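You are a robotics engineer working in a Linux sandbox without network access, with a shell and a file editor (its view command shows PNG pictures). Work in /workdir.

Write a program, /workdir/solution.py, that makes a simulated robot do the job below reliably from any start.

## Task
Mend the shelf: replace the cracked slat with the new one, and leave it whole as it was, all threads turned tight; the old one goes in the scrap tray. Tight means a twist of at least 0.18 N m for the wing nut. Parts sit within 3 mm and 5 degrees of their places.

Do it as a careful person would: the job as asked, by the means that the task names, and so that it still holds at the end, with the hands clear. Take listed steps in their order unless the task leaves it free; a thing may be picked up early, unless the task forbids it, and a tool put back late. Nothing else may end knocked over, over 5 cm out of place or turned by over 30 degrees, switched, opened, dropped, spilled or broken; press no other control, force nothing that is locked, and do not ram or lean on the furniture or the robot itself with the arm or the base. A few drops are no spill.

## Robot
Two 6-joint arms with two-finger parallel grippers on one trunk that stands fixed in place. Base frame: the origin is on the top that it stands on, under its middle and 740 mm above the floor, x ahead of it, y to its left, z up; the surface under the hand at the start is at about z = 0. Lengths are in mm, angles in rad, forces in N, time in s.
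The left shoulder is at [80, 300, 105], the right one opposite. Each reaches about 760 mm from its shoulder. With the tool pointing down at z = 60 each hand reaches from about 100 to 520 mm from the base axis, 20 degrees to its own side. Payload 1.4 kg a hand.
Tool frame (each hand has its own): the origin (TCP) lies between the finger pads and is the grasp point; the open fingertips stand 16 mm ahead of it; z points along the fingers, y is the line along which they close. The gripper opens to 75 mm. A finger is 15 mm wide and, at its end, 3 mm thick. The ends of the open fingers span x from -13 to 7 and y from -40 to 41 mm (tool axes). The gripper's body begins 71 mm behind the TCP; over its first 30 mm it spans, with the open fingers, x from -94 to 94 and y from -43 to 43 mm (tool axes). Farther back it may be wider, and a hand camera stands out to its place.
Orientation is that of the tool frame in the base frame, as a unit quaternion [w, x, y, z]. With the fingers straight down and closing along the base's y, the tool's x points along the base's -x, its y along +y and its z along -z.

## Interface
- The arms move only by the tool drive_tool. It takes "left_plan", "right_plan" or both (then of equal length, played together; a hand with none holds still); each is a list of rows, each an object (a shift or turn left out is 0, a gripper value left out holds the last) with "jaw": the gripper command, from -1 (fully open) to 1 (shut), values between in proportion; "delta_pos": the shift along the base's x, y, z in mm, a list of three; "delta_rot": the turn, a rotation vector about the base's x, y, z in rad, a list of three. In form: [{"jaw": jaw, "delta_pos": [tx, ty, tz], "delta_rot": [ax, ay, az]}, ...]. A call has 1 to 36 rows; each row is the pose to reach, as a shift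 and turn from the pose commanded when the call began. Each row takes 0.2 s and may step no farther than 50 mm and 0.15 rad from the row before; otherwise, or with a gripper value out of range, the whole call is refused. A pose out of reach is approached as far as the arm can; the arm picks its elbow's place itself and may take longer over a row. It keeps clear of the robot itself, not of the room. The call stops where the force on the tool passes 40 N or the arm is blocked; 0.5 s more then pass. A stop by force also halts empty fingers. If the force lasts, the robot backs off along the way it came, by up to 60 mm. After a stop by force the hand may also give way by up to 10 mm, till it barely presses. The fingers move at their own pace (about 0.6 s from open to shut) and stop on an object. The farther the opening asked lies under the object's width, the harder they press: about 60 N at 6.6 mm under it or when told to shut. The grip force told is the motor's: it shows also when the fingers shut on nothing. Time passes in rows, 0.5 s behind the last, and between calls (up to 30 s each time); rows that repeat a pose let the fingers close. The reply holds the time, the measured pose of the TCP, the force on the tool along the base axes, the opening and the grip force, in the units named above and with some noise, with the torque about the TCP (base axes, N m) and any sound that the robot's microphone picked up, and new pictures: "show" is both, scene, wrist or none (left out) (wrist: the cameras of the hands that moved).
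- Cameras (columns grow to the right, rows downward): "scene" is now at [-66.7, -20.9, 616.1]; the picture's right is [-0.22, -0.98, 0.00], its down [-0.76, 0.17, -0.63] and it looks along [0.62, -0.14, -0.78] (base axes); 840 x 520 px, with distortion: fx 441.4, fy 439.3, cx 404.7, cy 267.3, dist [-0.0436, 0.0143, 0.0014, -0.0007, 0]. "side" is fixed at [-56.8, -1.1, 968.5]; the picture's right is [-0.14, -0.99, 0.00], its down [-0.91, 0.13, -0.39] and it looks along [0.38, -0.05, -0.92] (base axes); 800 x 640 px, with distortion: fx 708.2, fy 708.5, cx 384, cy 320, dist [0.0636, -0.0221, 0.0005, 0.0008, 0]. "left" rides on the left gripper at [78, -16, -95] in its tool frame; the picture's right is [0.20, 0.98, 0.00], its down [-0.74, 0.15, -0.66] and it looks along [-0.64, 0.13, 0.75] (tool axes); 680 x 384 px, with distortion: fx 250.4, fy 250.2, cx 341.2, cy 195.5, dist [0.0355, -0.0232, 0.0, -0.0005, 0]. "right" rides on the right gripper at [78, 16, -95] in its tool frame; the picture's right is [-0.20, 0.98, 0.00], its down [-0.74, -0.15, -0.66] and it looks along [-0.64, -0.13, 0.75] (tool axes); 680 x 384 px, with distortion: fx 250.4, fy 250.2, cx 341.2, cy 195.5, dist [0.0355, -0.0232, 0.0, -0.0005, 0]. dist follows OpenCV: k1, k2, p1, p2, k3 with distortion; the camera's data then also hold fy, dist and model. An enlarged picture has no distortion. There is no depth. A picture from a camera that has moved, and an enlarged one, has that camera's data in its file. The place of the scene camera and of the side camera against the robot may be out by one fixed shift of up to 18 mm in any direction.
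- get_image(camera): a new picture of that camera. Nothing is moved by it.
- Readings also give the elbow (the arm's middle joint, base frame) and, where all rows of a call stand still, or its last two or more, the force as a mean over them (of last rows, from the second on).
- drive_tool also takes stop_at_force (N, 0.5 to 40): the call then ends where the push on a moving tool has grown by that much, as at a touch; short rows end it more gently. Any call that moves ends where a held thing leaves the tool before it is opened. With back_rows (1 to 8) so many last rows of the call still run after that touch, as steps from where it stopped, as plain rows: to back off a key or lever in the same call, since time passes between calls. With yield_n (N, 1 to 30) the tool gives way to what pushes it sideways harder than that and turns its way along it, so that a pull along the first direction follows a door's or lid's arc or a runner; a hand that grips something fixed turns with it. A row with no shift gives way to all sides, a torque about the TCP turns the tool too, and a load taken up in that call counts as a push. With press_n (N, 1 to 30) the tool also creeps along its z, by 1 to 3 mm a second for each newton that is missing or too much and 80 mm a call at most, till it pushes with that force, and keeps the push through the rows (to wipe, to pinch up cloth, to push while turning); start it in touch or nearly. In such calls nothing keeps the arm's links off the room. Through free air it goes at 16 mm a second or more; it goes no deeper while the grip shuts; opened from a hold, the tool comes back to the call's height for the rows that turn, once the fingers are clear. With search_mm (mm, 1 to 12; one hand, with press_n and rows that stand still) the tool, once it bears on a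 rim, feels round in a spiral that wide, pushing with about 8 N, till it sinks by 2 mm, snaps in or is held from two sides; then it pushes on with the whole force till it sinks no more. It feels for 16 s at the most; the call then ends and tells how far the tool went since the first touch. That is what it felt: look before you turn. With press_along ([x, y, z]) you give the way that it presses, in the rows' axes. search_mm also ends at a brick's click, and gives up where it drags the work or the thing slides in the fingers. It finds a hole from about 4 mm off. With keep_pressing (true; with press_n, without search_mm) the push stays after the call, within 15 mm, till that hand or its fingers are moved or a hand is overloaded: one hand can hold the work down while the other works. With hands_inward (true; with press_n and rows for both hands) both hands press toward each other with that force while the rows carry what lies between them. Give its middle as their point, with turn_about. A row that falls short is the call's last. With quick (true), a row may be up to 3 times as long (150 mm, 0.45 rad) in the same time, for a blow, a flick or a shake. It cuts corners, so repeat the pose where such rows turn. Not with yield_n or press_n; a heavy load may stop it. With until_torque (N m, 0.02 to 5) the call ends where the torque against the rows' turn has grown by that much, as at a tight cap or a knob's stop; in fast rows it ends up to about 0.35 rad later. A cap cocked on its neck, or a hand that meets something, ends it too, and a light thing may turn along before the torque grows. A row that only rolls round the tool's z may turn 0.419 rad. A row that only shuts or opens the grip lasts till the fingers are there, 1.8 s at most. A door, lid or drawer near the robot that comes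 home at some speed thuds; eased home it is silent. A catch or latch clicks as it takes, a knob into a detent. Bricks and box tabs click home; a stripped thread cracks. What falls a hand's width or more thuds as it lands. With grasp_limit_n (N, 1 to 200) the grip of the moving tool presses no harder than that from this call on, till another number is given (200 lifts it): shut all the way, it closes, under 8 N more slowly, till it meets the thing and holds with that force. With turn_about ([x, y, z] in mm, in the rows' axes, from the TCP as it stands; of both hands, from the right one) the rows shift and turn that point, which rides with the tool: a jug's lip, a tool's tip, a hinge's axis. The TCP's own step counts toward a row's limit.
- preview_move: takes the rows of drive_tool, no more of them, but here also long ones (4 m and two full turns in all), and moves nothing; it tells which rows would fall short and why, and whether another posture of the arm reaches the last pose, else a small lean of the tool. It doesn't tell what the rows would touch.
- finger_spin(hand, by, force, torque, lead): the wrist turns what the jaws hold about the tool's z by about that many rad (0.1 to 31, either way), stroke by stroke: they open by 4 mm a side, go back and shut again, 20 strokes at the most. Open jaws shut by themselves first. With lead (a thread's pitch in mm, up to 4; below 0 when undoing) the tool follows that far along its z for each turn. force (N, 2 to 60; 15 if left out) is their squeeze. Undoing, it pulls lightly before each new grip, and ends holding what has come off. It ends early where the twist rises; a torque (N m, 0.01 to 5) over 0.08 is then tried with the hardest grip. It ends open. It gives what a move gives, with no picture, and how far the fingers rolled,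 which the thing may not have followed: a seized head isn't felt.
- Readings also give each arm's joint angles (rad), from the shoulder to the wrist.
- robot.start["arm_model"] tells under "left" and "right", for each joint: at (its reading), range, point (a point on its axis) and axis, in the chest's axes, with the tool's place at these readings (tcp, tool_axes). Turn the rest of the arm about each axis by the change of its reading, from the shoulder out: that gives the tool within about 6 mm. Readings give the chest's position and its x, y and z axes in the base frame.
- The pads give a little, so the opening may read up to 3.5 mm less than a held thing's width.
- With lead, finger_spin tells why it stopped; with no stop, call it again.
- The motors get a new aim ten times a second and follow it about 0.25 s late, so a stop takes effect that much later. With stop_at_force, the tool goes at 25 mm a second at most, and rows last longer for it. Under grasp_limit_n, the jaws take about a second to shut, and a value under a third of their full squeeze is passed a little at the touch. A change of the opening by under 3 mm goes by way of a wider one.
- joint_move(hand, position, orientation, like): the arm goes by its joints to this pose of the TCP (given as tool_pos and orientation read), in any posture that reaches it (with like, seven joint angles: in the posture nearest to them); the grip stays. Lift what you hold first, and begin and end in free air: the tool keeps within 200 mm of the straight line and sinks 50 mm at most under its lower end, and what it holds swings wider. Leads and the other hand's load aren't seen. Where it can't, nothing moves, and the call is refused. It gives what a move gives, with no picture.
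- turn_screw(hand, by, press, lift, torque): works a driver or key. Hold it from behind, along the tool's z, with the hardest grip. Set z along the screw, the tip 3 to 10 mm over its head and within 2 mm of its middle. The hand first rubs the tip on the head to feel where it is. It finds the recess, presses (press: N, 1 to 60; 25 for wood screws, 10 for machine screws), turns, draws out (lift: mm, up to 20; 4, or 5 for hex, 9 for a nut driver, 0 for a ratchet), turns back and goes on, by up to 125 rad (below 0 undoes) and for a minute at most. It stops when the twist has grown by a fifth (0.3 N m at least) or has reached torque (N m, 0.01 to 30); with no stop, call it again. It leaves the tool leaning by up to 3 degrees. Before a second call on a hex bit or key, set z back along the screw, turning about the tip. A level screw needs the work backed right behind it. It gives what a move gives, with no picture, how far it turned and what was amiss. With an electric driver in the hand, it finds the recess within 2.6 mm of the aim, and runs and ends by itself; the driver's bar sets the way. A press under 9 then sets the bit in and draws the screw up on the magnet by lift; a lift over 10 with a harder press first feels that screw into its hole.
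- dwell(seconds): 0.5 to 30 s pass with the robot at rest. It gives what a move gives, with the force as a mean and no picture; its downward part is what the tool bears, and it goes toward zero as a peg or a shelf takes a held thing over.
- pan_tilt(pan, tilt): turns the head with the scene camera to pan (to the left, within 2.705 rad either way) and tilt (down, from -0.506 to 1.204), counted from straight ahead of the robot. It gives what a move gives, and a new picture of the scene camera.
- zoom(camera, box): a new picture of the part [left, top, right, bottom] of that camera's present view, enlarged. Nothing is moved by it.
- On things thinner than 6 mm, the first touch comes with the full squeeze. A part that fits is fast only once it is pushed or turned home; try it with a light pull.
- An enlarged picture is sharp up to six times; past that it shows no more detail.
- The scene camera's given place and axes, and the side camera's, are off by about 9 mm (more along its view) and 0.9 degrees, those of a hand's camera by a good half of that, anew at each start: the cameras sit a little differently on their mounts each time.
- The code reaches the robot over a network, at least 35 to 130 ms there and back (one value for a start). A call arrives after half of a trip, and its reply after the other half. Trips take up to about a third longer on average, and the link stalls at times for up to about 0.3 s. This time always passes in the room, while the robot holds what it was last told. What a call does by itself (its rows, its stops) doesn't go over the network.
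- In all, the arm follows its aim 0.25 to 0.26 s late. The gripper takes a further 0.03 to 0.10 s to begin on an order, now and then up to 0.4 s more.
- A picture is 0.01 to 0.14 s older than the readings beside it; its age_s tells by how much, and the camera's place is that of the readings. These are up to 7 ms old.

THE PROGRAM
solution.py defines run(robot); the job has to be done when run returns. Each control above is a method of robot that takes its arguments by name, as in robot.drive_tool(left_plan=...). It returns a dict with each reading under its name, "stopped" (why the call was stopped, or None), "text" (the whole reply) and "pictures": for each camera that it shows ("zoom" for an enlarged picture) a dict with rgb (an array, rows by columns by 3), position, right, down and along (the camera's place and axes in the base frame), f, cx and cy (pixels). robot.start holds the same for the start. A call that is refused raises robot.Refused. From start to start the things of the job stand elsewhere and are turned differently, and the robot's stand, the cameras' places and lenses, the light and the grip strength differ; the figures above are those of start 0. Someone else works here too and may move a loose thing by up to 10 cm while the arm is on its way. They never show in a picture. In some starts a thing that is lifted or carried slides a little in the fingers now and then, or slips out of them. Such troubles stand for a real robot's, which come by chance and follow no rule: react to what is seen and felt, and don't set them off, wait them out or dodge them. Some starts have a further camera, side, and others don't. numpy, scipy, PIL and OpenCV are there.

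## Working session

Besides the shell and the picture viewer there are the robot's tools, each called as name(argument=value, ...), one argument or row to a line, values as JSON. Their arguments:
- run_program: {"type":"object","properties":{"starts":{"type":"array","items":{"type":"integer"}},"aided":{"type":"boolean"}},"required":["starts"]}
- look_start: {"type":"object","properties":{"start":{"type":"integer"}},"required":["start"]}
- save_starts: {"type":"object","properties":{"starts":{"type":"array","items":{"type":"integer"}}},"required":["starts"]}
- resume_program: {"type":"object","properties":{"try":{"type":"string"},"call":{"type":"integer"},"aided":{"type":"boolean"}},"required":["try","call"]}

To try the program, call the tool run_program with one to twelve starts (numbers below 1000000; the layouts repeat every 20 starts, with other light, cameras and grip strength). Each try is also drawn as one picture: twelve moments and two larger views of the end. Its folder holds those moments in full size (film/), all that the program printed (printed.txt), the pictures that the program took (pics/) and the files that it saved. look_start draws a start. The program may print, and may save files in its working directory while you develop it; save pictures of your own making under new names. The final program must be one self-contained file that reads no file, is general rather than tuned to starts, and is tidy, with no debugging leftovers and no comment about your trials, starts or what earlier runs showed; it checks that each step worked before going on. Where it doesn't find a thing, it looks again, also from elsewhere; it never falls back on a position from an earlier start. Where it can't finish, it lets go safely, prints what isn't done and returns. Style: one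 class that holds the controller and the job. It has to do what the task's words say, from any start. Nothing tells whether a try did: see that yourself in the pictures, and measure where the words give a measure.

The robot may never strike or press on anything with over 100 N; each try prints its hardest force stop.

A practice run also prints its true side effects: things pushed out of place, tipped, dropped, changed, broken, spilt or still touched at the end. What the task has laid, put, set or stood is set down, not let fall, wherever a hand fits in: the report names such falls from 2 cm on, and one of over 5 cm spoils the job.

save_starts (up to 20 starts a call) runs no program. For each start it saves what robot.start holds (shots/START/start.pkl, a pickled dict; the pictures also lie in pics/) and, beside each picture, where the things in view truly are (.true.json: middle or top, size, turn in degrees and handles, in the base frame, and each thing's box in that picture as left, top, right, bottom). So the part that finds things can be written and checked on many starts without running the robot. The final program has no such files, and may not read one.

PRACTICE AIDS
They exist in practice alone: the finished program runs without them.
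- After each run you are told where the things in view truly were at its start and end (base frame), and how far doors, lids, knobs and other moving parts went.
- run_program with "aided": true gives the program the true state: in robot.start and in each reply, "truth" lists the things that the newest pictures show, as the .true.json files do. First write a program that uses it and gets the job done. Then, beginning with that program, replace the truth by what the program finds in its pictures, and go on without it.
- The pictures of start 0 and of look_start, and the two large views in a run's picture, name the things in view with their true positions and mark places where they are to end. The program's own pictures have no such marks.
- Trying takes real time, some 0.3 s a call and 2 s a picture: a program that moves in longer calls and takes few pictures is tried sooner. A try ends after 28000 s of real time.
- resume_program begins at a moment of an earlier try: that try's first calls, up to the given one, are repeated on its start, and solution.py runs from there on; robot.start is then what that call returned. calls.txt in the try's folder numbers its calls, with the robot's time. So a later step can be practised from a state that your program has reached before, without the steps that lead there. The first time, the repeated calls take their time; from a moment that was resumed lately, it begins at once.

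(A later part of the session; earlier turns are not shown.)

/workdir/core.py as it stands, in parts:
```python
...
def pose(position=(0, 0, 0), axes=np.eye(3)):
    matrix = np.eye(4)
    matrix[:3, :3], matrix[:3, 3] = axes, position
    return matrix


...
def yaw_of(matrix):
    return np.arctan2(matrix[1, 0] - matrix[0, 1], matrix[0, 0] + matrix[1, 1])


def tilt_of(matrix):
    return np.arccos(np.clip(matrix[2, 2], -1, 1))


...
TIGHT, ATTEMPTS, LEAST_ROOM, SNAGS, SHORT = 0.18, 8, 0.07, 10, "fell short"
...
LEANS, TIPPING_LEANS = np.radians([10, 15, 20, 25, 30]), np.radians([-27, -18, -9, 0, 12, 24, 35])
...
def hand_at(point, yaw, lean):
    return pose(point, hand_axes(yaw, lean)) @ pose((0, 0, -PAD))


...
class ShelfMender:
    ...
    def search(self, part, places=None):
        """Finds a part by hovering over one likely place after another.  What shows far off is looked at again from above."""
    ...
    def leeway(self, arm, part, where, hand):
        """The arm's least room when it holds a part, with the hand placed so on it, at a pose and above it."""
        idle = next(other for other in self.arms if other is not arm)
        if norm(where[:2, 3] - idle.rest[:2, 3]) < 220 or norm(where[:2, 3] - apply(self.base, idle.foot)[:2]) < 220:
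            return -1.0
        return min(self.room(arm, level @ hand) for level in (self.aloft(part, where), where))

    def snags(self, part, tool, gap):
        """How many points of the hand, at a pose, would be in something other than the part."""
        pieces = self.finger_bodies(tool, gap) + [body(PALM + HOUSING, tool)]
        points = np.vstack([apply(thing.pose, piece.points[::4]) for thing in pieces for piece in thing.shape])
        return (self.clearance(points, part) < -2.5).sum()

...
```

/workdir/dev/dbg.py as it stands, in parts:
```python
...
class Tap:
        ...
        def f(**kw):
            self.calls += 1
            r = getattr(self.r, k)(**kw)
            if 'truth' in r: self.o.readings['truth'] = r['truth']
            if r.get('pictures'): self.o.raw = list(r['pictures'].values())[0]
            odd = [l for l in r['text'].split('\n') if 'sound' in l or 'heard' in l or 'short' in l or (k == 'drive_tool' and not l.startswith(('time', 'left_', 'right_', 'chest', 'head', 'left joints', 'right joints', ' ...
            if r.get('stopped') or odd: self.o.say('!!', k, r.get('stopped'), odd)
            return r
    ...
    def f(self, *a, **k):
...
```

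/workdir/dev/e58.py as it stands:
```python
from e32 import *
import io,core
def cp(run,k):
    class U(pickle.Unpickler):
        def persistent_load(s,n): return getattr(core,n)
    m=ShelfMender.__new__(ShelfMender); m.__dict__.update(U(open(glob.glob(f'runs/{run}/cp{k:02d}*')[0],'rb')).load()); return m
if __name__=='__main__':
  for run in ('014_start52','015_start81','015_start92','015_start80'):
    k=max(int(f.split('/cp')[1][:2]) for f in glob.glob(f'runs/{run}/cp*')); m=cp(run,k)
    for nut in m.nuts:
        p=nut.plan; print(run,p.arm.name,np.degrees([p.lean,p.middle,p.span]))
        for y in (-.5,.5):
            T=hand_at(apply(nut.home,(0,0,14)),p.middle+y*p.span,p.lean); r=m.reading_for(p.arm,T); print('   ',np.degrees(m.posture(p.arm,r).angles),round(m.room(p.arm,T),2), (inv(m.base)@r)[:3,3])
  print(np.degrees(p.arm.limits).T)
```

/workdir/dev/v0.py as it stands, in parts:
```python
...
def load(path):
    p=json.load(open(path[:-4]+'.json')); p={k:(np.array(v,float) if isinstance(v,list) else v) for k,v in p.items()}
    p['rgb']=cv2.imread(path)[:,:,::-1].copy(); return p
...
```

```bash
cd /workdir && cat > dev/e61.py <<'E'
import glob,re,numpy as np
R=[];lag=[]
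for run in sorted(glob.glob('runs/01[1-6]_*')):
    L=open(run+'/log.txt').read().split('\n')
    for i,l in enumerate(L):
        if '< carry' in l and '< reach' in L[i+1] and '< ease' in L[i+2]:
            j=i+2; seq=[]
            while '< ease' in L[j]:
                m=re.search(r'ease \S+ \[(.*?)\]\[(.*?) y.*?t(.*?)\] true (\[(.*?)\])?',L[j])
                if m: seq.append((float(m.group(1).split()[2]),float(m.group(2).split()[2]),float(m.group(3)),float(m.group(5).split()[2]) if m.group(5) else np.nan))
                j+=1
            if seq: R.append((run,L[j-1].split()[0],seq))
z=np.array([s[-1][1] for _,_,s in R]); print(len(z),np.percentile(z,[0,1,5,50,95,99,100]))
for r in R:
    if r[2][-1][1]>5.5 or r[2][-1][3]>4.5: print(r)
l=np.array([e[0] for _,_,s in R for e in s[:-1]]); print('lag in free air',np.percentile(l,[0,5,50,95,99,100]))
E
python3 dev/e61.py; dev/L 016_start29 70 100 | cut -c1-170 | head -40
```

```text
609 [-3.1   -1.892 -1.     0.9   63.    63.992 64.5  ]
('runs/011_start0', '407', [(2.1, 44.7, 0.2, 45.0), (1.9, 37.5, 0.2, 37.0), (4.0, 32.7, 0.9, 31.0), (8.4, 30.3, 2.2, 26.0)])
('runs/011_start1', '526', [(2.4, 45.5, 0.5, 41.0), (0.7, 36.8, 0.2, 32.0), (2.0, 31.1, 0.2, 27.0), (2.8, 24.8, 0.6, 21.0), (1.5, 16.6, 0.2, 12.0), (2.5, 10.6, 0.6, 7.0), (4.5, 5.6, 1.4, 4.0)])
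('runs/011_start14', '521', [(1.2, 43.4, 0.3, 44.0), (0.7, 35.9, 0.1, 36.0), (5.2, 33.5, 1.2, 32.0)])
('runs/011_start4', '602', [(2.1, 43.5, 0.4, 45.0), (2.8, 37.2, 0.4, 39.0), (4.0, 31.3, 0.9, 32.0), (3.4, 23.8, 0.7, 25.0), (3.9, 17.3, 0.6, 19.0), (4.2, 10.6, 0.5, 12.0), (6.1, 5.4, 0.9, 6.0)])
('runs/011_start6', '556', [(5.8, 9.1, 1.1, 0.0)])
('runs/011_start9', '119', [(8.9, 15.1, 1.1, 12.0)])
('runs/012_start20', '484', [(6.6, 63.0, 0.7, 63.0)])
('runs/012_start20', '595', [(6.9, 63.3, 1.1, 63.0)])
('runs/012_start20', '608', [(6.8, 63.3, 1.2, 63.0)])
('runs/012_start20', '622', [(4.4, 60.8, 0.3, 61.0)])
('runs/012_start21', '604', [(6.2, 62.7, 0.5, 61.0)])
('runs/012_start21', '761', [(5.6, 62.0, 0.2, 61.0)])
('runs/012_start22', '506', [(7.0, 63.3, 1.1, 63.0)])
('runs/012_start22', '622', [(7.8, 64.2, 1.1, 63.0)])
('runs/012_start23', '571', [(5.2, 61.6, 0.5, 61.0)])
('runs/012_start23', '748', [(5.3, 61.7, 0.2, 61.0)])
('runs/012_start24', '471', [(6.5, 62.9, 0.6, 63.0)])
('runs/012_start24', '577', [(7.1, 63.5, 1.1, 63.0)])
('runs/012_start26', '585', [(6.7, 63.1, 1.6, 63.0)])
('runs/012_start26', '600', [(6.9, 63.3, 0.8, 63.0)])
('runs/012_start26', '613', [(5.1, 61.5, 0.5, 61.0)])
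('runs/012_start26', '720', [(6.0, 62.4, 0.7, 63.0)])
('runs/012_start28', '579', [(6.7, 63.1, 0.5, 61.0)])
('runs/012_start28', '782', [(5.8, 62.2, 0.6, 61.0)])
('runs/012_start29', '571', [(5.0, 61.4, 0.8, 61.0)])
('runs/012_start29', '992', [(6.2, 62.7, 1.1, 63.0)])
('runs/012_start29', '1196', [(5.7, 62.1, 0.6, 61.0)])
('runs/012_start31', '592', [(6.2, 62.6, 0.9, 63.0)])
('runs/012_start31', '808', [(6.1, 62.6, 0.9, 63.0)])
('runs/012_start32', '570', [(7.3, 63.8, 0.7, 63.0)])
('runs/012_start32', '771', [(5.3, 61.7, 0.4, 61.0)])
('runs/012_start39', '407', [(0.7, 44.0, 0.2, 41.0), (-0.8, 35.2, 0.3, 33.0), (1.5, 31.0, 0.4, 27.0), (-1.3, 20.8, 0.3, 18.0), (1.2, 16.6, 0.3, 13.0), (1.8, 10.2, 0.4, 6.0), (6.0, 7.9, 0.9, 4.0)])
('runs/012_start39', '582', [(4.9, 61.3, 0.3, 61.0)])
('runs/012_start39', '775', [(6.3, 62.7, 0.9, 63.0)])
('runs/012_start39', '789', [(7.6, 64.0, 0.8, 63.0)])
('runs/013_start40', '506', [(5.4, 61.8, 0.7, 61.0)])
('runs/013_start40', '614', [(6.7, 63.1, 1.3, 63.0)])
('runs/013_start40', '628', [(6.3, 62.7, 1.2, 63.0)])
('runs/013_start42', '794', [(6.0, 62.4, 0.7, 63.0)])
('runs/013_start42', '901', [(5.3, 61.7, 0.4, 61.0)])
('runs/013_start44', '492', [(4.5, 60.9, 0.3, 61.0)])
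('runs/013_start44', '601', [(7.4, 63.8, 0.9, 63.0)])
('runs/013_start45', '540', [(4.7, 61.1, 0.3, 61.0)])
('runs/013_start45', '652', [(7.4, 63.8, 0.9, 63.0)])
('runs/013_start46', '532', [(6.9, 63.3, 0.4, 63.0)])
('runs/013_start46', '646', [(6.1, 62.5, 1.2, 63.0)])
('runs/013_start47', '568', [(4.7, 61.2, 0.5, 61.0)])
('runs/013_start47', '772', [(6.7, 63.1, 1.0, 63.0)])
('runs/013_start47', '786', [(6.6, 63.0, 0.8, 63.0)])
('runs/013_start47', '800', [(6.7, 63.1, 0.6, 63.0)])
('runs/013_start50', '532', [(5.6, 62.0, 0.2, 61.0)])
('runs/013_start50', '641', [(6.5, 62.9, 0.8, 63.0)])
('runs/013_start53', '642', [(6.3, 62.7, 0.5, 63.0)])
('runs/013_start53', '811', [(6.9, 63.3, 0.6, 63.0)])
('runs/013_start55', '514', [(8.0, 64.4, 0.5, 63.0)])
('runs/013_start55', '528', [(6.0, 62.3, 0.6, 61.0)])
('runs/013_start55', '639', [(5.1, 61.5, 0.3, 61.0)])
('runs/013_start57', '592', [(6.3, 62.8, 1.1, 63.0)])
('runs/013_start57', '605', [(4.3, 60.7, 0.7, 61.0)])
('runs/013_start57', '812', [(4.8, 61.2, 0.1, 61.0)])
('runs/014_start41', '711', [(5.4, 61.8, 0.8, 61.0)])
('runs/014_start41', '726', [(6.8, 63.1, 0.3, 63.0)])
('runs/014_start41', '888', [(5.7, 62.1, 0.3, 61.0)])
('runs/014_start43', '592', [(6.2, 62.6, 0.7, 61.0)])
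('runs/014_start43', '737', [(5.5, 61.9, 0.6, 61.0)])
('runs/014_start48', '612', [(5.2, 61.7, 0.3, 61.0)])
('runs/014_start48', '841', [(6.9, 63.3, 1.0, 63.0)])
('runs/014_start49', '634', [(7.1, 63.5, 1.1, 63.0)])
('runs/014_start49', '833', [(5.2, 61.6, 0.5, 61.0)])
('runs/014_start51', '631', [(4.5, 60.9, 0.4, 61.0)])
('runs/014_start51', '848', [(6.7, 63.1, 0.8, 63.0)])
('runs/014_start52', '557', [(6.3, 62.7, 0.8, 61.0)])
('runs/014_start54', '617', [(4.8, 61.2, 0.6, 61.0)])
('runs/014_start54', '831', [(7.0, 63.4, 1.0, 63.0)])
('runs/014_start56', '424', [(1.9, 44.8, 0.3, 44.0), (1.4, 37.3, 0.3, 37.0), (0.7, 29.6, 0.1, 29.0), (1.3, 23.2, 0.2, 23.0), (1.0, 16.0, 0.1, 15.0), (2.6, 10.5, 0.2, 10.0), (5.6, 6.6, 0.9, 5.0)])
('runs/014_start56', '606', [(7.5, 63.9, 0.9, 63.0)])
('runs/014_start56', '771', [(8.1, 64.5, 1.1, 63.0)])
('runs/014_start56', '786', [(7.6, 64.1, 1.1, 63.0)])
('runs/014_start58', '598', [(6.0, 62.5, 0.5, 62.0)])
('runs/014_start58', '809', [(5.5, 61.9, 0.5, 61.0)])
('runs/014_start59', '388', [(1.4, 44.5, 0.3, 40.0), (0.1, 36.0, 0.0, 32.0), (0.3, 29.3, 0.1, 25.0), (1.0, 22.9, 0.1, 19.0), (2.3, 17.5, 0.5, 12.0), (1.7, 9.8, 0.3, 5.0), (6.7, 8.4, 1.2, 4.0)])
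('runs/014_start59', '545', [(5.2, 61.6, 0.6, 61.0)])
('runs/014_start59', '681', [(5.2, 61.6, 0.2, 61.0)])
('runs/014_start62', '525', [(5.7, 62.1, 0.4, 61.0)])
('runs/014_start62', '634', [(4.9, 61.3, 0.1, 61.0)])
('runs/014_start65', '353', [(1.1, 44.0, 0.0, 42.0), (0.7, 36.6, 0.2, 34.0), (1.2, 30.1, 0.3, 28.0), (0.8, 22.7, 0.1, 21.0), (0.8, 15.7, 0.2, 14.0), (1.7, 9.6, 0.4, 7.0), (4.7, 5.6, 0.3, 4.0)])
('runs/014_start65', '538', [(4.7, 61.1, 0.5, 61.0)])
('runs/014_start65', '649', [(6.1, 62.5, 1.4, 63.0)])
('runs/015_start66', '570', [(5.7, 62.1, 0.6, 61.0)])
('runs/015_start66', '680', [(5.2, 61.6, 0.8, 63.0)])
('runs/015_start67', '589', [(5.3, 61.8, 0.6, 61.0)])
('runs/015_start67', '795', [(5.6, 62.0, 0.4, 61.0)])
('runs/015_start70', '363', [(0.8, 43.1, 0.2, 43.0), (1.1, 36.5, 0.4, 36.0), (0.7, 29.0, 0.1, 28.0), (0.0, 21.3, 0.2, 21.0), (2.2, 16.6, 0.5, 15.0), (1.3, 8.6, 0.3, 8.0), (6.4, 6.8, 0.6, 5.0)])
('runs/015_start70', '547', [(5.0, 61.4, 0.3, 61.0)])
('runs/015_start70', '659', [(4.7, 61.1, 0.4, 61.0)])
('runs/015_start75', '541', [(6.7, 63.1, 1.1, 63.0)])
('runs/015_start75', '647', [(4.2, 60.6, 0.0, 61.0)])
('runs/015_start77', '575', [(5.0, 61.5, 0.5, 61.0)])
('runs/015_start77', '783', [(5.4, 61.9, 0.5, 61.0)])
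('runs/015_start80', '502', [(5.9, 62.3, 0.3, 63.0)])
('runs/015_start80', '606', [(6.4, 62.8, 1.0, 63.0)])
('runs/015_start81', '547', [(5.3, 61.7, 0.4, 61.0)])
('runs/015_start83', '585', [(4.6, 61.0, 0.5, 61.0)])
('runs/015_start83', '732', [(5.7, 62.1, 0.2, 61.0)])
('runs/015_start84', '474', [(3.9, 60.3, 0.3, 61.0)])
('runs/015_start84', '582', [(4.4, 60.8, 0.4, 61.0)])
('runs/015_start92', '573', [(5.0, 61.4, 0.7, 61.0)])
('runs/015_start92', '775', [(8.0, 64.4, 0.8, 63.0)])
('runs/015_start92', '789', [(7.7, 64.1, 1.0, 63.0)])
('runs/015_start99', '634', [(4.7, 61.1, 0.6, 61.0)])
('runs/015_start99', '788', [(6.7, 63.2, 1.0, 63.0)])
('runs/016_start24', '365', [(1.5, 43.2, 0.2, 43.0), (1.9, 36.6, 0.2, 37.0), (4.2, 31.9, 0.5, 31.0), (5.7, 26.3, 0.7, 26.0)])
('runs/016_start29', '280', [(8.3, 11.6, 0.7, 12.0)])
('runs/016_start29', '329', [(8.3, 17.2, 61.6, 10.0)])
lag in free air [-1.7  -0.1   1.35  3.9   4.4   4.5 ]
71 245s    nut v20 True 0.92/101 [-94.3 0.0 59.8 y0.1 t0.1] true [-94.   0.  59.] y0 t0
72 247s   < grasp None [-94.3 0.0 59.8 y0.1 t0.1] true [-94.   0.  59.] y1 t0 gap 14.4 F [2.1 1.1 1. ] Tz 0.04
73 253s   < twist None 180 [-94.7 0.3 60.0 y179.2 t0.4] true [-94.   0.  59.] y180 t0 gap 14.4 F [-1.4 -1.1  1.3] Tz -0.06
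76 262s    nut v21 True 0.87/97 [-94.2 -0.1 60.2 y-179.7 t0.0] true [-94.   0.  59.] y180 t0
77 264s   < grasp None [-94.2 -0.1 60.2 y-179.7 t0.0] true [-94.   0.  59.] y180 t0 gap 14.7 F [-1.2 -0.9  0.4] Tz -0.03
78 270s   < twist None 180 [-94.8 -0.0 61.0 y-0.2 t0.4] true [-94.   0.  60.] y0 t0 gap 14.7 F [-1.3 -2.5 -1.1] Tz -0.06
81 279s    nut v22 True 0.91/97 [-94.3 -0.1 60.8 y0.5 t0.1] true [-94.   0.  60.] y0 t0
82 281s   < grasp None [-94.3 -0.1 60.8 y0.5 t0.1] true [-94.   0.  60.] y0 t0 gap 14.8 F [2.  1.5 1.2] Tz 0.01
83 287s   < twist None 180 [-94.8 -0.6 61.5 y179.7 t0.6] true [-94.   0.  61.] y180 t0 gap 14.7 F [ 0.8 -0.4  0.3] Tz -0.08
84 289s    < ease None [-0.1 -0.4 -8.6 -0.1  0.1  0. ][-94.9 -1.1 61.8 y179.7 t0.5] true [-94.   0.  61.] y180 t0 gap 14.7 F [ 1.8  1.6 -4.5] Tz 0.00
85 292s    < ease None [ 0.   0.   0.   0.  -0.1 -0.2][-94.8 -0.6 61.5 y179.5 t0.6] true [-94.   0.  61.] y180 t0 gap 14.7 F [2.8 2.9 1.5] Tz -0.02
85 292s   < lifts False [-94.8 -0.6 61.5 y179.5 t0.6] true [-94.   0.  61.] y180 t0 gap 14.7 F [2.8 2.9 1.5] Tz -0.02
88 301s    nut v23 True 0.94/105 [-94.4 -0.1 61.3 y-179.3 t0.1] true [-94.   0.  61.] y181 t0
89 303s   < grasp None [-94.4 -0.1 61.3 y-179.3 t0.1] true [-94.   0.  61.] y181 t0 gap 14.7 F [-0.5 -1.   0.8] Tz -0.04
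90 309s   < twist None 180 [-95.0 -0.1 61.8 y-0.0 t0.5] true [-94.   0.  61.] y0 t0 gap 14.9 F [-2.3 -1.3 -1.5] Tz -0.08
91 312s    < ease None [ 0.7 -0.5 -7.7 -0.5  0.5 -0. ][-94.4 -0.8 63.1 y-0.1 t0.9] true [-94.   0.  62.] y1 t0 gap 14.9 F [-1.8 -2.3 -5.3] Tz -0.04
92 314s    < ease None [ 0.4 -0.6  0.1 -0.2  0.1 -0.1][-94.6 -0.8 61.9 y-0.1 t0.5] true [-94.   0.  61.] y1 t0 gap 14.9 F [ 0.2  0.3 -0.3] Tz -0.02
92 314s   < lifts False [-94.6 -0.8 61.9 y-0.1 t0.5] true [-94.   0.  61.] y1 t0 gap 14.9 F [ 0.2  0.3 -0.3] Tz -0.02
95 323s    nut v24 True 0.92/106 [-94.4 -0.2 61.9 y1.1 t0.0] true [-94.   0.  61.] y1 t0
96 325s   < grasp None [-94.4 -0.2 61.9 y1.1 t0.0] true [-94.   0.  61.] y1 t0 gap 14.8 F [0.1 0.5 0. ] Tz -0.04
97 331s   < twist None 180 [-94.5 -0.7 61.6 y-179.3 t0.4] true [-94.  -1.  61.] y180 t0 gap 14.7 F [-2.6 -2.2 -0.5] Tz -0.04
98 333s    < ease None [ 0.1  0.6 -0.8 -0.3  0.   0. ][-94.4 -0.2 69.8 y-179.3 t0.4] true [-94.   0.  69.] y180 t0 gap 14.7 F [-2.4 -2.5 -1.4] Tz 0.00
99 333s   < lifts True [-94.2 0.4 70.1 y-179.2 t0.4] true [-94.   0.  69.] y180 t0 gap 14.7 F [-2.4 -2.5 -1.4] Tz 0.00
99 333s == checkpoint 3
99 333s  > set_aside wing nut
99 333s   > place right
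```

```bash
cd /workdir && cat src/a_geom.py
```

```text
"""Replaces the cracked slat of a slatted shelf.

Lengths are in mm.  Poses are 4 x 4 matrices in the shelf's own frame: the origin is on the table
under its middle, x runs along the slats away from the robot, y along the battens to the left.
"""
from itertools import chain, combinations, islice, product
from types import SimpleNamespace

import cv2
import numpy as np
from numpy.linalg import inv, norm
from scipy.optimize import linprog
from scipy.spatial import ConvexHull
from scipy.spatial.transform import Rotation


# ---------------------------------------------------------------- poses

def rot(vector):
    return Rotation.from_rotvec(vector).as_matrix()


def rotvec(matrix):
    return Rotation.from_matrix(matrix).as_rotvec()


def rot_z(angle):
    return rot([0, 0, angle])


def pose(position=(0, 0, 0), axes=np.eye(3)):
    matrix = np.eye(4)
    matrix[:3, :3], matrix[:3, 3] = axes, position
    return matrix


def apply(matrix, points):
    return np.asarray(points, float) @ matrix[:3, :3].T + matrix[:3, 3]


def nudged(matrix, step):
    """The pose shifted by step[:3] and turned about its own origin by step[3:]."""
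    return pose(matrix[:3, 3] + step[:3], rot(step[3:]) @ matrix[:3, :3])


def step_between(start, end):
    return np.r_[end[:3, 3] - start[:3, 3], rotvec(end[:3, :3] @ start[:3, :3].T)]


def raised(matrix, height):
    return pose((0, 0, height)) @ matrix


def yaw_of(matrix):
    return np.arctan2(matrix[1, 0] - matrix[0, 1], matrix[0, 0] + matrix[1, 1])


def tilt_of(matrix):
    return np.arccos(np.clip(matrix[2, 2], -1, 1))


def levelled(matrix, height=0.0):
    return pose((*matrix[:2, 3], height), rot_z(yaw_of(matrix)))


def pivoted(matrix, point, turn):
    """The pose turned about a point by a rotation vector."""
    return pose(point, rot(turn)) @ pose(-point) @ matrix


def wrap(angle, period=2 * np.pi):
    return (angle + period / 2) % period - period / 2


def unit(vectors):
    return vectors / (norm(vectors, axis=-1, keepdims=True) + 1e-12)


def spread(shift, degrees, axes=np.eye(3)):
    """Covariance of a pose from its standard deviations along and about the given axes."""
    sigma = np.r_[np.broadcast_to(shift, 3), np.radians(np.broadcast_to(degrees, 3))]
    turn = np.kron(np.eye(2), axes)
    return turn @ np.diag(sigma ** 2) @ turn.T


# ---------------------------------------------------------------- shapes

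def solid(corners, colour):
    """A convex solid: its face planes, and a point on every millimetre of its edges."""
    corners = np.array(corners, float)
    hull = ConvexHull(corners)
    planes = []
    for plane in hull.equations:
        if all(plane[:3] @ known[:3] < 1 - 1e-9 for known in planes):
            planes.append(plane)
    planes = np.array(planes)
    on_face = np.abs(corners @ planes[:, :3].T + planes[:, 3]) < 1e-4
    points, tangents, faces, numbers = [], [], [], []
    for a, b in combinations(hull.vertices, 2):
        shared = np.flatnonzero(on_face[a] & on_face[b])
        if len(shared) >= 2:
            edge = corners[b] - corners[a]
            count = max(1, int(norm(edge)))
            points.append(corners[a] + np.outer((np.arange(count) + 0.5) / count, edge))
            tangents.append(np.tile(unit(edge), (count, 1)))
            faces.append(np.tile(shared[:2], (count, 1)))
            numbers.append(np.arange(count) - count // 2)
    faces = np.vstack(faces)
    return SimpleNamespace(
        planes=planes, points=np.vstack(points), tangents=np.vstack(tangents), faces=faces,
        numbers=np.concatenate(numbers), colour=np.array(colour, float), shiny=colour is STEEL,
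        sharp=(planes[faces[:, 0], :3] * planes[faces[:, 1], :3]).sum(1) < 0.6,
        low=corners.min(0), high=corners.max(0))


def block(xs, ys, zs, colour):
    return solid(list(product(xs, ys, zs)), colour)


def drum(x, y, radius, zs, colour, sides=24):
    angles = np.arange(sides) * 2 * np.pi / sides
    return solid([(x + radius * np.cos(a), y + radius * np.sin(a), z) for a in angles for z in zs], colour)


def body(shape, where, **facts):
    return SimpleNamespace(shape=shape, pose=where, **facts)


def sized_body(shape, where, **facts):
    """A body with points on its edges, and its size: half its length, half its width and its height."""
    return body(shape, where, size=np.max([piece.high for piece in shape], axis=0),
                points=np.vstack([piece.points[::3] for piece in shape]), **facts)


def underside(thing, where):
    return apply(where, thing.points)[:, 2].min()


def distance_to(things, points):
    """The least level distance from the points to the ground that the things cover."""
    beyond = [np.abs(apply(inv(levelled(thing.pose)), points)[:, :2]) - thing.size[:2] for thing in things]
    return norm(np.maximum(beyond, 0), axis=2).min()


GREY, SHADE, BLACK, STEEL, RED = (135, 138, 133), (95, 97, 93), (42, 42, 42), (150, 148, 142), (175, 50, 42)
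PINE, OLD_PINE, BEECH, WALNUT, OAK = (200, 155, 88), (138, 126, 100), (180, 120, 70), (112, 62, 44), (160, 118, 64)
SIDES = (-1, 1)

STUD_X, DOWEL_Y, SLAT_YS = 94.0, 138.0, (-99.0, -33.0, 33.0, 99.0)
TRAY_Z, POCKET_Z, RAIL_Z, DOWEL_Z, BATTEN_Z, COLLAR_Z, STUD_Z = 4.0, 20.0, 32.0, 42.0, 46.0, 54.0, 63.0
THREAD_Z, PITCH = 61.4, 1.25
BACK_X, RIGHT_Y, ZENITH = 140.0, -530.0, np.array([0, 0, 1e5])


def frame_shape():
    shape = []
    walls = np.r_[-160, np.add.outer(SLAT_YS, (-22.6, 22.6)).ravel(), 160].reshape(-1, 2)
    for s in SIDES:
        shape += [block((s * 80, s * 110), (-160, 160), (0, POCKET_Z), WALNUT),
                  block((s * 104, s * 110), (-160, 160), (POCKET_Z, RAIL_Z), WALNUT),
                  block((-80, 80), (s * 140, s * 160), (0, RAIL_Z), WALNUT),
                  block((s * 111, s * 129), (-70, 70), (0, 12), OAK),
                  block((-50, 50), (s * 161, s * 179), (0, 12), OAK),
                  drum(s * STUD_X, 0, 4, (RAIL_Z, STUD_Z), STEEL, 16)]
        shape += [block((s * 80, s * 104), ys, (POCKET_Z, RAIL_Z), WALNUT) for ys in walls]
        shape += [drum(s * STUD_X, t * DOWEL_Y, 3, (RAIL_Z, DOWEL_Z), PINE, 12) for t in SIDES]
    return shape


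def nut_shape():
    outline = [(7.2, 1.5), (13, 3.2), (20.5, 12.3), (20.5, 18.2), (17, 21.2), (12.3, 20.3), (7.2, 11.3)]
    wings = [solid([(x, s * y, z) for x in (-1.6, 1.6) for y, z in outline], STEEL) for s in SIDES]
    return [drum(0, 0, 8.4, (0, 11.2), STEEL), drum(0, 0, 4.35, (11, 11.25), STEEL, 16)] + wings


def finger_shape(side):
    """A finger of the shut gripper; each section gives z, then the span in x and the span in y."""
    sections = [(16, (-5.5, 4.2), (0.8, 2.4)), (13.2, (-6.5, 7), (0, 2.85)), (-12.5, (-26, 6.9), (0.45, 7.4)),
                (-48, (-58.8, 7.6), (3, 21.8)), (-60, (-67, 6.5), (3.2, 24))]
    rings = [[(x, side * y, z) for x in xs for y in ys] for z, xs, ys in sections]
    return [solid(a + b, BLACK) for a, b in zip(rings, rings[1:])]


TABLE = [block((-900, 900), (-900, 900), (-10, 0), GREY), block((-80, 80), (-140, 140), (-1, 0.02), SHADE)]
FRAME = frame_shape()
SLAT = [block((-103.5, 103.5), (-22, 22), (0, 12), PINE)]
OLD_SLAT = [block((-103.5, 103.5), (-22, 22), (0, 12), OLD_PINE)]
BATTEN = [block((-14, 14), (-152, 152), (0, 14), BEECH)] + [
    drum(0, y, radius, (13, 14.05), np.multiply(BEECH, 0.35), 16) for y, radius in ((-DOWEL_Y, 3.8), (0, 4.8), (DOWEL_Y, 3.8))]
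COLLAR = [drum(0, 0, 12, (0, 8), BLACK, 32)]
NUT = nut_shape()
TRAY = [block((-132, 132), (-57, 57), (0, TRAY_Z), RED)] + [wall for s in SIDES for wall in (
    block((-125, 125), (s * 57, s * 60), (0, 35), RED), block((s * 132, s * 135), (-50, 50), (0, 35), RED))]
FINGERS = {side: finger_shape(side) for side in SIDES}
PALM = [block((-90, 4), (-45, 45), (-90, -60), BLACK)]
HOUSING = [block((-94, 94), (-45, 45), (-110, -71), BLACK)]
LEAFLET = [solid([(x, s * 230, z) for x, z in ((-105, 0), (105, 0), (105, 280)) for s in SIDES], GREY)]
POST = [drum(0, 0, 56, (0, 600), BLACK, 8)]
MOUNT = [block((-38, 38), (-103, 103), (0, 4), BLACK), drum(0, 0, 42, (0, 150), BLACK, 8)]
LINK = [drum(0, 0, 36, (-30, 30), BLACK, 8)]


def cast(eye, rays, bodies):
    """What each ray meets first: its distance, its shaded colour and the body's number."""
    depth, owner = np.full(len(rays), np.inf), np.full(len(rays), -1)
    colour = np.tile(np.array(GREY, float), (len(rays), 1))
    for number, thing in enumerate(bodies):
        origin, local = apply(inv(thing.pose), eye), rays @ thing.pose[:3, :3] + 1e-12
        for part in thing.shape:
            low, high = (part.low - origin) / local, (part.high - origin) / local
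            enter = np.minimum(low, high).max(1)
            near = np.flatnonzero((enter <= np.maximum(low, high).min(1)) & (enter < depth))
            slope = local[near] @ part.planes[:, :3].T + 1e-15
            reach = -(part.planes[:, :3] @ origin + part.planes[:, 3]) / slope
            entries = np.where(slope < 0, reach, -np.inf)
            enter, face = entries.max(1), entries.argmax(1)
            met = (enter > 0) & (enter < np.where(slope > 0, reach, np.inf).min(1)) & (enter < depth[near])
            upward = part.planes[face[met], :3] @ thing.pose[2, :3]
            depth[near[met]], owner[near[met]] = enter[met], number
            colour[near[met]] = np.outer(0.58 + 0.42 * np.maximum(upward, 0), part.colour)
    return depth, colour, owner


# ---------------------------------------------------------------- pictures

def view_of(picture):
    """A picture with its lens, and the camera's pose as the robot tells it."""
    left, _, right = np.linalg.svd(np.column_stack([picture[axis] for axis in ("right", "down", "along")]))
    rgb = np.asarray(picture["rgb"], np.float32)
    return SimpleNamespace(
        rgb=cv2.GaussianBlur(rgb, (0, 0), 0.8), pose=pose(picture["position"], left @ right),
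        focal=np.array([picture["f"], picture.get("fy", picture["f"])]), dist=picture.get("dist"),
        centre=np.array([picture["cx"], picture["cy"]]), size=np.array(rgb.shape[1::-1]))


def project(view, points):
    local = (np.asarray(points, float) - view.pose[:3, 3]) @ view.pose[:3, :3]
    depth = np.maximum(local[..., 2], 1.0)
    x, y = local[..., 0] / depth, local[..., 1] / depth
    if view.dist is not None:
        k1, k2, p1, p2, k3 = view.dist
        r2 = np.minimum(x * x + y * y, 3.0)
        gain = 1 + r2 * (k1 + r2 * (k2 + r2 * k3)) + np.clip(2 * p1 * y + 2 * p2 * x, -0.1, 0.1)
        x, y = x * gain + p2 * r2, y * gain + p1 * r2
    return np.stack([x, y], -1) * view.focal + view.centre


def rays_through(view, pixels):
    flat = (np.asarray(pixels, float).reshape(-1, 2) - view.centre) / view.focal
    if view.dist is not None and len(flat):
        flat = cv2.undistortPoints(flat[:, None], np.eye(3), np.asarray(view.dist, float))[:, 0]
    return unit(np.c_[flat, np.ones(len(flat))]) @ view.pose[:3, :3].T


def normals(view, points, tangents):
    """The directions in the picture across edges that run through the points along the tangents."""
    return unit(project(view, points + 0.1 * tangents) - project(view, points))[..., ::-1] * (-1, 1)


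def blur_scale(view, point):
    """By what factor a near or enlarged view widens the small misses of a model at a point."""
    return max(1.0, round(0.8 * view.focal[0] / norm(point - view.pose[:3, 3])) / 2)


def in_picture(view, pixels, margin=3):
    return ((pixels > margin) & (pixels < view.size - 1 - margin)).all(-1)


def sample(image, pixels):
    pixels = np.clip(pixels, -1e4, 1e4).astype(np.float32)
    return cv2.remap(image, pixels[..., 0], pixels[..., 1], cv2.INTER_LINEAR, borderMode=cv2.BORDER_REPLICATE)


def tint(rgb):
    """Warmth, redness and (weighted less) brightness, on a log scale so that the light cancels out."""
    r, g, b = np.moveaxis(np.log(np.asarray(rgb, np.float32) + 8), -1, 0)
    return np.stack([r - b, 1.5 * (r - g) - 0.5 * (r - b), 0.15 * (r + g + b)], -1)


def hue(rgb):
    return tint(rgb)[..., :2] * (1, 1.7)


def visible_edges(view, subjects, others, spacing=6.0):
    """Points on the subjects' edges that show in the view, with their tangents and expected contrast.

    Steel mirrors what is round it, so its contrast is not known: it is given as zero.
    """
    eye, rows = view.pose[:3, 3], []
    for thing in subjects:
        origin = apply(inv(thing.pose), eye)
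        for part in thing.shape:
            facing = (part.planes[:, :3] @ origin + part.planes[:, 3] > 0)[part.faces].sum(1)
            shown = (facing == 1) | ((facing == 2) & part.sharp)
            rows.append((apply(thing.pose, part.points[shown]), part.tangents[shown] @ thing.pose[:3, :3].T,
                         part.numbers[shown], np.full(shown.sum(), part.shiny)))
    points, tangents, numbers, shiny = (np.concatenate(column) for column in zip(*rows))
    pixels = project(view, points)
    along = project(view, points + tangents) - pixels
    stride = 2 ** np.clip(np.round(np.log2(spacing / (norm(along, axis=1) + 1e-6))), 0, 6).astype(int)
    keep = in_picture(view, pixels) & (numbers % stride == 0) & ((points - eye) @ view.pose[:3, 2] > 20)
    points, tangents, pixels, shiny = points[keep], tangents[keep], pixels[keep], shiny[keep]
    across = unit(along[keep])[:, ::-1] * (-1, 1)
    rays = np.vstack([unit(points - eye), rays_through(view, pixels + 1.5 * across), rays_through(view, pixels - 1.5 * across)])
    depth, colour, _ = cast(eye, rays, subjects + others)
    _, ahead, behind = np.split(tint(colour), 3)
    contrast = (ahead - behind) * ~shiny[:, None]
    keep = (depth[:len(points)] > norm(points - eye, axis=1) - np.where(shiny, 0.03, 0.7)) & (shiny | (norm(contrast, axis=1) > 0.12))
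    return points[keep], tangents[keep], contrast[keep]


def clearness(contrast):
    """How surely edges of that contrast show in a picture."""
    return np.where(contrast.any(1), np.minimum(norm(contrast, axis=1), 0.7), 0.4)


def change_along(change, contrast):
    """The part of each change of tint that goes the expected way."""
    return np.where(contrast.any(-1), (change * unit(contrast)).sum(-1), norm(change, axis=-1))


def match_edges(view, pixels, across, contrast, reach):
    """How far across each expected edge the picture has one of that kind, and whether it has any."""
    offsets = np.arange(-2 * reach - 6, 2 * reach + 7) / 2
    strip = sample(view.rgb, pixels[:, None] + offsets[:, None] * across[:, None])
    tints = tint(strip)
    change, offsets = tints[:, 2:] - tints[:, :-2], offsets[1:-1]
    likeness = np.maximum(change_along(unit(change), contrast[:, None]), 0)
    strength = norm(change, axis=2) * likeness ** 2
    slope = norm(strip[:, 2:] - strip[:, :-2], axis=2)
    peak = (slope >= np.roll(slope, 1, 1)) & (slope > np.roll(slope, -1, 1)) & (np.abs(offsets) <= reach)
    score = peak * np.sqrt(strength) * np.exp(-0.7 * (offsets / reach) ** 2)
    row, best = np.arange(len(pixels)), np.clip(score.argmax(1), 1, len(offsets) - 2)
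    before, at, after = slope[row, best - 1], slope[row, best], slope[row, best + 1]
    fraction = np.clip(0.5 * (before - after) / (before - 2 * at + after - 1e-6), -0.5, 0.5)
    return offsets[best] + 0.5 * fraction, peak[row, best] & (strength[row, best] > 0.025) & (at > 3)


def fit_edges(view, subjects, others, pivot, prior, start=np.zeros(6), reaches=(8, 5, 3, 2), spacing=6.0):
    """The rigid step about the pivot that lays the subjects' edges on those of the picture.

    With it come the share of all edges that agree, and the share of those that run across the length.
    """
    move = nudged(pose(pivot), start) @ pose(-pivot)
    points, tangents, contrast = visible_edges(view, [body(s.shape, move @ s.pose) for s in subjects], others, spacing)
    if len(points) < 8:
        return SimpleNamespace(step=np.zeros(6), information=np.zeros((6, 6)), share=0.0, ends=0.0, count=0)
    arms, tangents = apply(inv(move), points) - pivot, tangents @ move[:3, :3]
    step, stiffness = start.copy(), inv(prior)
    for reach in reaches:
        points = pivot + step[:3] + arms @ rot(step[3:]).T
        pixels, across = project(view, points), normals(view, points, tangents @ rot(step[3:]).T)
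        offset, found = match_edges(view, pixels, across, contrast, reach)
        targets = pixels + offset[:, None] * across
        by_shift = np.stack([((project(view, points + 0.01 * e) - pixels) * across).sum(1) / 0.01 for e in np.eye(3)], 1)
        slopes = np.c_[by_shift, np.cross(points - pivot - step[:3], by_shift)]
        for scale in reach * np.array([0.6, 0.4, 0.3, 0.25, 0.25]):
            miss = ((targets - project(view, pivot + step[:3] + arms @ rot(step[3:]).T)) * across).sum(1)
            weight = found / (1 + (miss / scale) ** 2) ** 1.5 / (2 * scale) ** 2
            information = (slopes * weight[:, None]).T @ slopes
            step = step + np.linalg.solve(information + stiffness, slopes.T @ (weight * miss) - stiffness @ step)
    agree = found & (np.abs(miss) < 0.5 * reaches[-1])
    weight, lengthwise = clearness(contrast) ** 2, np.linalg.svd(tangents, full_matrices=False)[2][0]
    crosswise = weight * (np.abs(tangents @ lengthwise) < 0.6)
    return SimpleNamespace(step=step, information=information, count=int(agree.sum()),
                           share=agree @ weight / weight.sum(), ends=agree @ crosswise / (crosswise.sum() + 0.5))


def search_edges(view, subjects, others, pivot, prior, tries=900):
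    """Likely steps of the subjects within a wide prior, best first, found by an annealed random search."""
    points, tangents, contrast = visible_edges(view, subjects, others)
    if len(points) < 8:
        return [np.zeros(6)]
    chance, root = np.random.default_rng(0), np.linalg.cholesky(prior)
    chosen = np.argsort(-clearness(contrast) * chance.uniform(0.2, 1, len(points)))[:350]
    arms, tangents, contrast = points[chosen] - pivot, tangents[chosen], contrast[chosen]
    tints, best = tint(view.rgb), np.zeros((1, 6))
    for width, span in ((1.1, 9), (0.45, 7), (0.25, 5), (0.14, 3.5), (0.08, 2.5), (0.04, 2)):
        count = tries * (3 if len(best) == 1 else 1)
        draws = best[chance.integers(len(best), size=count)] + width * chance.normal(size=(count, 6))
        draws[:len(best)] = best
        steps = draws @ root.T
        turns = rot(steps[:, 3:]).transpose(0, 2, 1)
        moved = pivot + steps[:, None, :3] + arms @ turns
        pixels, across = project(view, moved), span * normals(view, moved, tangents @ turns)
        blurred = cv2.GaussianBlur(tints, (0, 0), span / 2)
        change = change_along(sample(blurred, pixels + across) - sample(blurred, pixels - across), contrast)
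        match = np.where(in_picture(view, pixels), np.tanh(change / 0.25), 0.3).mean(1)
        ranked = draws[np.argsort(0.002 * (draws ** 2).sum(1) - match)[:150]]
        crowded = np.tril(norm(ranked[:, None] - ranked, axis=2) < 3 * width, -1).sum(1)
        best = ranked[crowded < 3][:24]
    return list(best[:12:4] @ root.T)


def best_fit(view, subjects, others, pivot, prior, wide):
    """Fits the subjects' edges, after a search of the whole prior if it is wide."""
    starts = search_edges(view, subjects, others, pivot, prior) if wide else [np.zeros(6)]
    scale = blur_scale(view, pivot)
    fits = [fit_edges(view, subjects, others, pivot, prior, start, scale * np.array([10, 6, 4, 3])) for start in starts]
    rough = max(fits, key=lambda fit: fit.count * fit.share)
    return fit_edges(view, subjects, others, pivot, prior, rough.step, scale * np.array([4, 3, 2.5]))


def fit_shape(view, shape, guess, others, prior, wide=False):
    """Fits one shape near a guessed pose."""
    fit = best_fit(view, [body(shape, guess)], others, guess[:3, 3], prior, wide)
    fit.pose = nudged(guess, fit.step)
    return fit


def ends_agree(view, part, where, others):
    """Whether the colour changes as it should across each end of a long part that is in the view."""
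    half, axis, eye = part.size.max(), part.size.argmax(), view.pose[:3, 3]
    local = np.tile((7, 7, part.size[2]), (4, 1))
    local[:, axis] = np.outer(SIDES, (half - 14, half + 16)).ravel()
    points = apply(where, local)
    pixels = project(view, points).reshape(2, 2, 2)
    colours = sample(view.rgb, pixels), cast(eye, unit(points - eye), [body(part.shape, where)] + others)[1].reshape(2, 2, 3)
    seen, expected = (np.diff(hue(pairs), axis=1)[in_picture(view, pixels).all(1), 0] for pairs in colours)
    contrast = norm(expected, axis=1)
    return ((contrast < 0.28) | (change_along(seen, expected) > 0.3 * contrast)).all()


def fit_ends(view, part, fit, others, prior):
    """Slides the fit of a long part along its length if its ends are not where it has them, and show well elsewhere."""
    if ends_agree(view, part, fit.pose, others):
        return fit
    axis = np.r_[fit.pose[:3, part.size.argmax()], 0, 0, 0]
    slid = [fit_shape(view, part.shape, nudged(fit.pose, axis * shift), others, prior + 16 * np.outer(axis, axis))
            for shift in range(-104, 105, 8)]
    slid = [option for option in slid if ends_agree(view, part, option.pose, others)]
    return max([fit] + slid, key=lambda option: option.ends + option.share + 0.2 * (option is fit))


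def grid(centre, half, cell, height):
    axes = [np.arange(c - h, c + h + cell / 2, cell) for c, h in zip(centre, half)]
    return np.stack(np.meshgrid(*axes, [height], indexing="ij"), -1)[:, :, 0]


def top_view(view, points, surface, others):
    """The picture's colours at a grid of points, and whether each is seen with nothing but the surface behind it."""
    pixels, eye = project(view, points), view.pose[:3, 3]
    owner = cast(eye, unit(points.reshape(-1, 3) - eye), [surface] + others)[2].reshape(points.shape[:2])
    return sample(view.rgb, pixels), in_picture(view, pixels) & (owner == 0) & ((points - eye) @ view.pose[:3, 2] > 20)


def find_flat(view, bodies, size, region, yaws, others, cell=4.0):
    """Where in a region (centre, half size) of the table a flat thing's colours match best: a score and a pose."""
    points = grid(*region, cell, size[2])
    rgb, seen = top_view(view, points, body(TABLE, pose()), others)
    best = 0.0, pose()
    if not seen.any():
        return best
    hues = hue(rgb)
    hues = (hues - np.percentile(hues[seen], 30, axis=0)) * seen[..., None]
    radius = cell * np.ceil(norm(size[:2]) / cell)
    offsets = grid((0, 0), (radius, radius), cell, size[2])

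    def summed(image, weights):
        return cv2.filter2D(np.float32(image), -1, np.float32(weights), borderType=cv2.BORDER_CONSTANT)

    for yaw in yaws:
        local = offsets @ rot_z(yaw)
        inside = (np.abs(local[..., :2]) <= size[:2]).all(-1)
        colours = cast(ZENITH, unit(local.reshape(-1, 3) - ZENITH), bodies)[1].reshape(local.shape)
        pattern = hue(colours) * inside[..., None]
        power = (pattern ** 2).sum(-1)
        match = summed(hues[..., 0], pattern[..., 0]) + summed(hues[..., 1], pattern[..., 1])
        score = 2 * match / (summed((hues ** 2).sum(-1), inside) + 0.7 * summed(seen, power) + 0.3 * power.sum())
        score += 0.015 * (norm(points[..., :2] - region[0], axis=2) < 12)
        if score.max() > best[0]:
            best = score.max(), pose(points.reshape(-1, 3)[score.argmax()] * (1, 1, 0), rot_z(yaw))
    return best


def strange_spots(view, bodies, height):
    """Points at a height over the bodies round which the picture has the most edges that they do not explain."""
    tints = tint(view.rgb)
    edges = np.clip(norm(np.concatenate(np.gradient(tints, axis=(0, 1)), axis=2), axis=2) / 0.05 - 0.6, 0, 1)
    for pixel in project(view, visible_edges(view, bodies, [], 3)[0]):
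        cv2.circle(edges, tuple(pixel.round().astype(int).tolist()), 4, 0, -1)
    energy = cv2.GaussianBlur(edges, (0, 0), 9)
    rows, columns = np.nonzero((energy == cv2.dilate(energy, np.ones((31, 31)))) & (energy > 0.02))
    rays = rays_through(view, np.c_[columns, rows])
    points = view.pose[:3, 3] + rays * np.minimum(cast(view.pose[:3, 3], rays, bodies)[0], 1e4)[:, None]
    near = (points[:, 2] < STUD_Z + 1) & (norm(points - view.pose[:3, 3], axis=1) < 380)
    best = np.flatnonzero(near)[np.argsort(-energy[rows, columns][near])]
    return points[best] + rays[best] * height / rays[best, 2:]


def stands_out(view, thing, others, least):
    """Whether at least that share of a thing's edges would not be there without it, and the picture bears these out."""
    points, tangents, contrast = visible_edges(view, [thing], others, 2)
    pixels, known = project(view, points), project(view, visible_edges(view, others, [], 2)[0])
    novel = norm(pixels[:, None] - known, axis=2).min(1, initial=np.inf) > 2.5
    reach, weight = 2.5 * blur_scale(view, thing.pose[:3, 3]), novel * clearness(contrast) ** 2
    offset, found = match_edges(view, pixels, normals(view, points, tangents), contrast, reach)
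    return novel.mean() > least and (found & (np.abs(offset) < reach / 2)) @ weight > 0.25 * weight.sum()


def crack_share(view, slat, others):
    """The share of a slat's top that thin dark lines cover."""
    rgb, seen = top_view(view, apply(slat.pose, grid((0, 0), (74, 19), 0.5, 12)), slat, others)
    light, seen = np.log(rgb.sum(-1) + 24), cv2.erode(np.uint8(seen), np.ones((21, 21))) > 0
    dark = cv2.morphologyEx(light, cv2.MORPH_BLACKHAT, np.ones((1, 11)), borderType=cv2.BORDER_REPLICATE) > 0.15
    return (dark & seen)[:, 6:-6].sum() / seen.size
```

```bash
cd /workdir && tail -8 runs/016_start36/log.txt | cut -c1-200; ls runs/016_start36/cp*; cat > dev/e62.py <<'E'
from e58 import *
for run,k,n in (('016_start36',10,None),('016_start29',10,None)):
    m=cp(run,k); f=sorted(glob.glob(f'runs/{run}/v*.pkl'))
    ds=[pickle.load(open(x,'rb')) for x in f[-4:]]
    d=ds[-1]
    for p,q in zip(m.parts,d['parts']): p.pose,p.seated=q[1],q[2]
    p=m.old_slat; print(run,p.pose[:3,3],np.degrees([yaw_of(p.pose),tilt_of(p.pose)]),m.tray.pose[:3,3],np.degrees(yaw_of(m.tray.pose)))
    for arm in m.arms:
      for hold in p.holds:
        row=[]
        for lean in (LEANS[0],LEANS[3],0):
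            hand=hand_at(hold.point,hold.yaw,lean); room=m.leeway(arm,p,p.pose,hand)
            if room>LEAST_ROOM: row.append((round(room,2),[int(m.snags(p,p.pose@hand,hold.width+s)) for s in (15,10,6)]))
        if row: print(arm.name,hold.point,np.degrees(hold.yaw),row)
E
python3 dev/e62.py
```

```text
482 1197s     look v142 l x1.0 True 0.63/350 [-0.4 -0.2 -0.6 -0.1  0.1 -0.1]
482 1197s     on_table 0.89 [-14.1 292.1 0.0 y-1.0 t0.0]
482 1197s     choose v142 cracked slat True 1.00/35 1.00/35 guess [-14.1 292.1 0.0 y-1.0 t0.0] [-15.0 291.5 0.0 y-1.2 t0.0] true [-15. 291.   0.] y-1 t0
482 1197s   > search scrap tray
485 1207s     look v143 l x1.0 False 0.00/0 0.00/0 [-0.  -0.1 -0.1  0.1 -0.  -0. ]
485 1207s     on_table 0.98 [6.0 380.0 0.0 y0.0 t0.0]
485 1207s  !! SETBACK in scrap_old_slat the cracked slat is out of reach (gap 74.9)
485 1207s  > empty_hand
runs/016_start36/cp01_call0.pkl
runs/016_start36/cp02_call27.pkl
runs/016_start36/cp03_call122.pkl
runs/016_start36/cp04_call137.pkl
runs/016_start36/cp05_call303.pkl
runs/016_start36/cp06_call317.pkl
runs/016_start36/cp07_call342.pkl
runs/016_start36/cp08_call367.pkl
runs/016_start36/cp09_call402.pkl
runs/016_start36/cp10_call440.pkl
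016_start36 [-15.01 291.5    0.01] [-1.19  0.  ] [  6. 380.   0.] 0.0
left [0. 0. 7.] 0.0 [(np.float64(0.45), [35, 18, 10]), (np.float64(0.75), [35, 18, 9]), (np.float64(0.26), [45, 19, 13])]
left [-35.   0.   7.] 0.0 [(np.float64(0.46), [34, 21, 15]), (np.float64(0.64), [33, 21, 15]), (np.float64(0.29), [44, 20, 17])]
left [35.  0.  7.] 0.0 [(np.float64(0.42), [44, 20, 10]), (np.float64(0.71), [44, 20, 9]), (np.float64(0.2), [53, 22, 21])]
left [-70.   0.   7.] 0.0 [(np.float64(0.46), [26, 36, 20]), (np.float64(0.33), [20, 37, 20]), (np.float64(0.3), [40, 41, 21])]
left [70.  0.  7.] 0.0 [(np.float64(0.38), [29, 12, 15]), (np.float64(0.64), [33, 9, 15]), (np.float64(0.12), [27, 14, 26])]
016_start29 [ -1.15 -27.93  28.79] [ 0.12 16.69] [  6. 380.   0.] 0.0
right [0. 0. 7.] 0.0 [(np.float64(0.43), [0, 0, 0]), (np.float64(0.63), [0, 0, 0]), (np.float64(0.2), [0, 0, 0])]
right [-35.   0.   7.] 0.0 [(np.float64(0.47), [0, 0, 0]), (np.float64(0.69), [0, 0, 0]), (np.float64(0.27), [0, 0, 0])]
right [35.  0.  7.] 0.0 [(np.float64(0.37), [0, 0, 0]), (np.float64(0.57), [0, 0, 0]), (np.float64(0.09), [0, 0, 0])]
right [-70.   0.   7.] 0.0 [(np.float64(0.5), [0, 0, 0]), (np.float64(0.74), [0, 0, 0]), (np.float64(0.32), [0, 0, 0])]
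right [70.  0.  7.] 0.0 [(np.float64(0.26), [0, 0, 0]), (np.float64(0.49), [0, 0, 0])]
```

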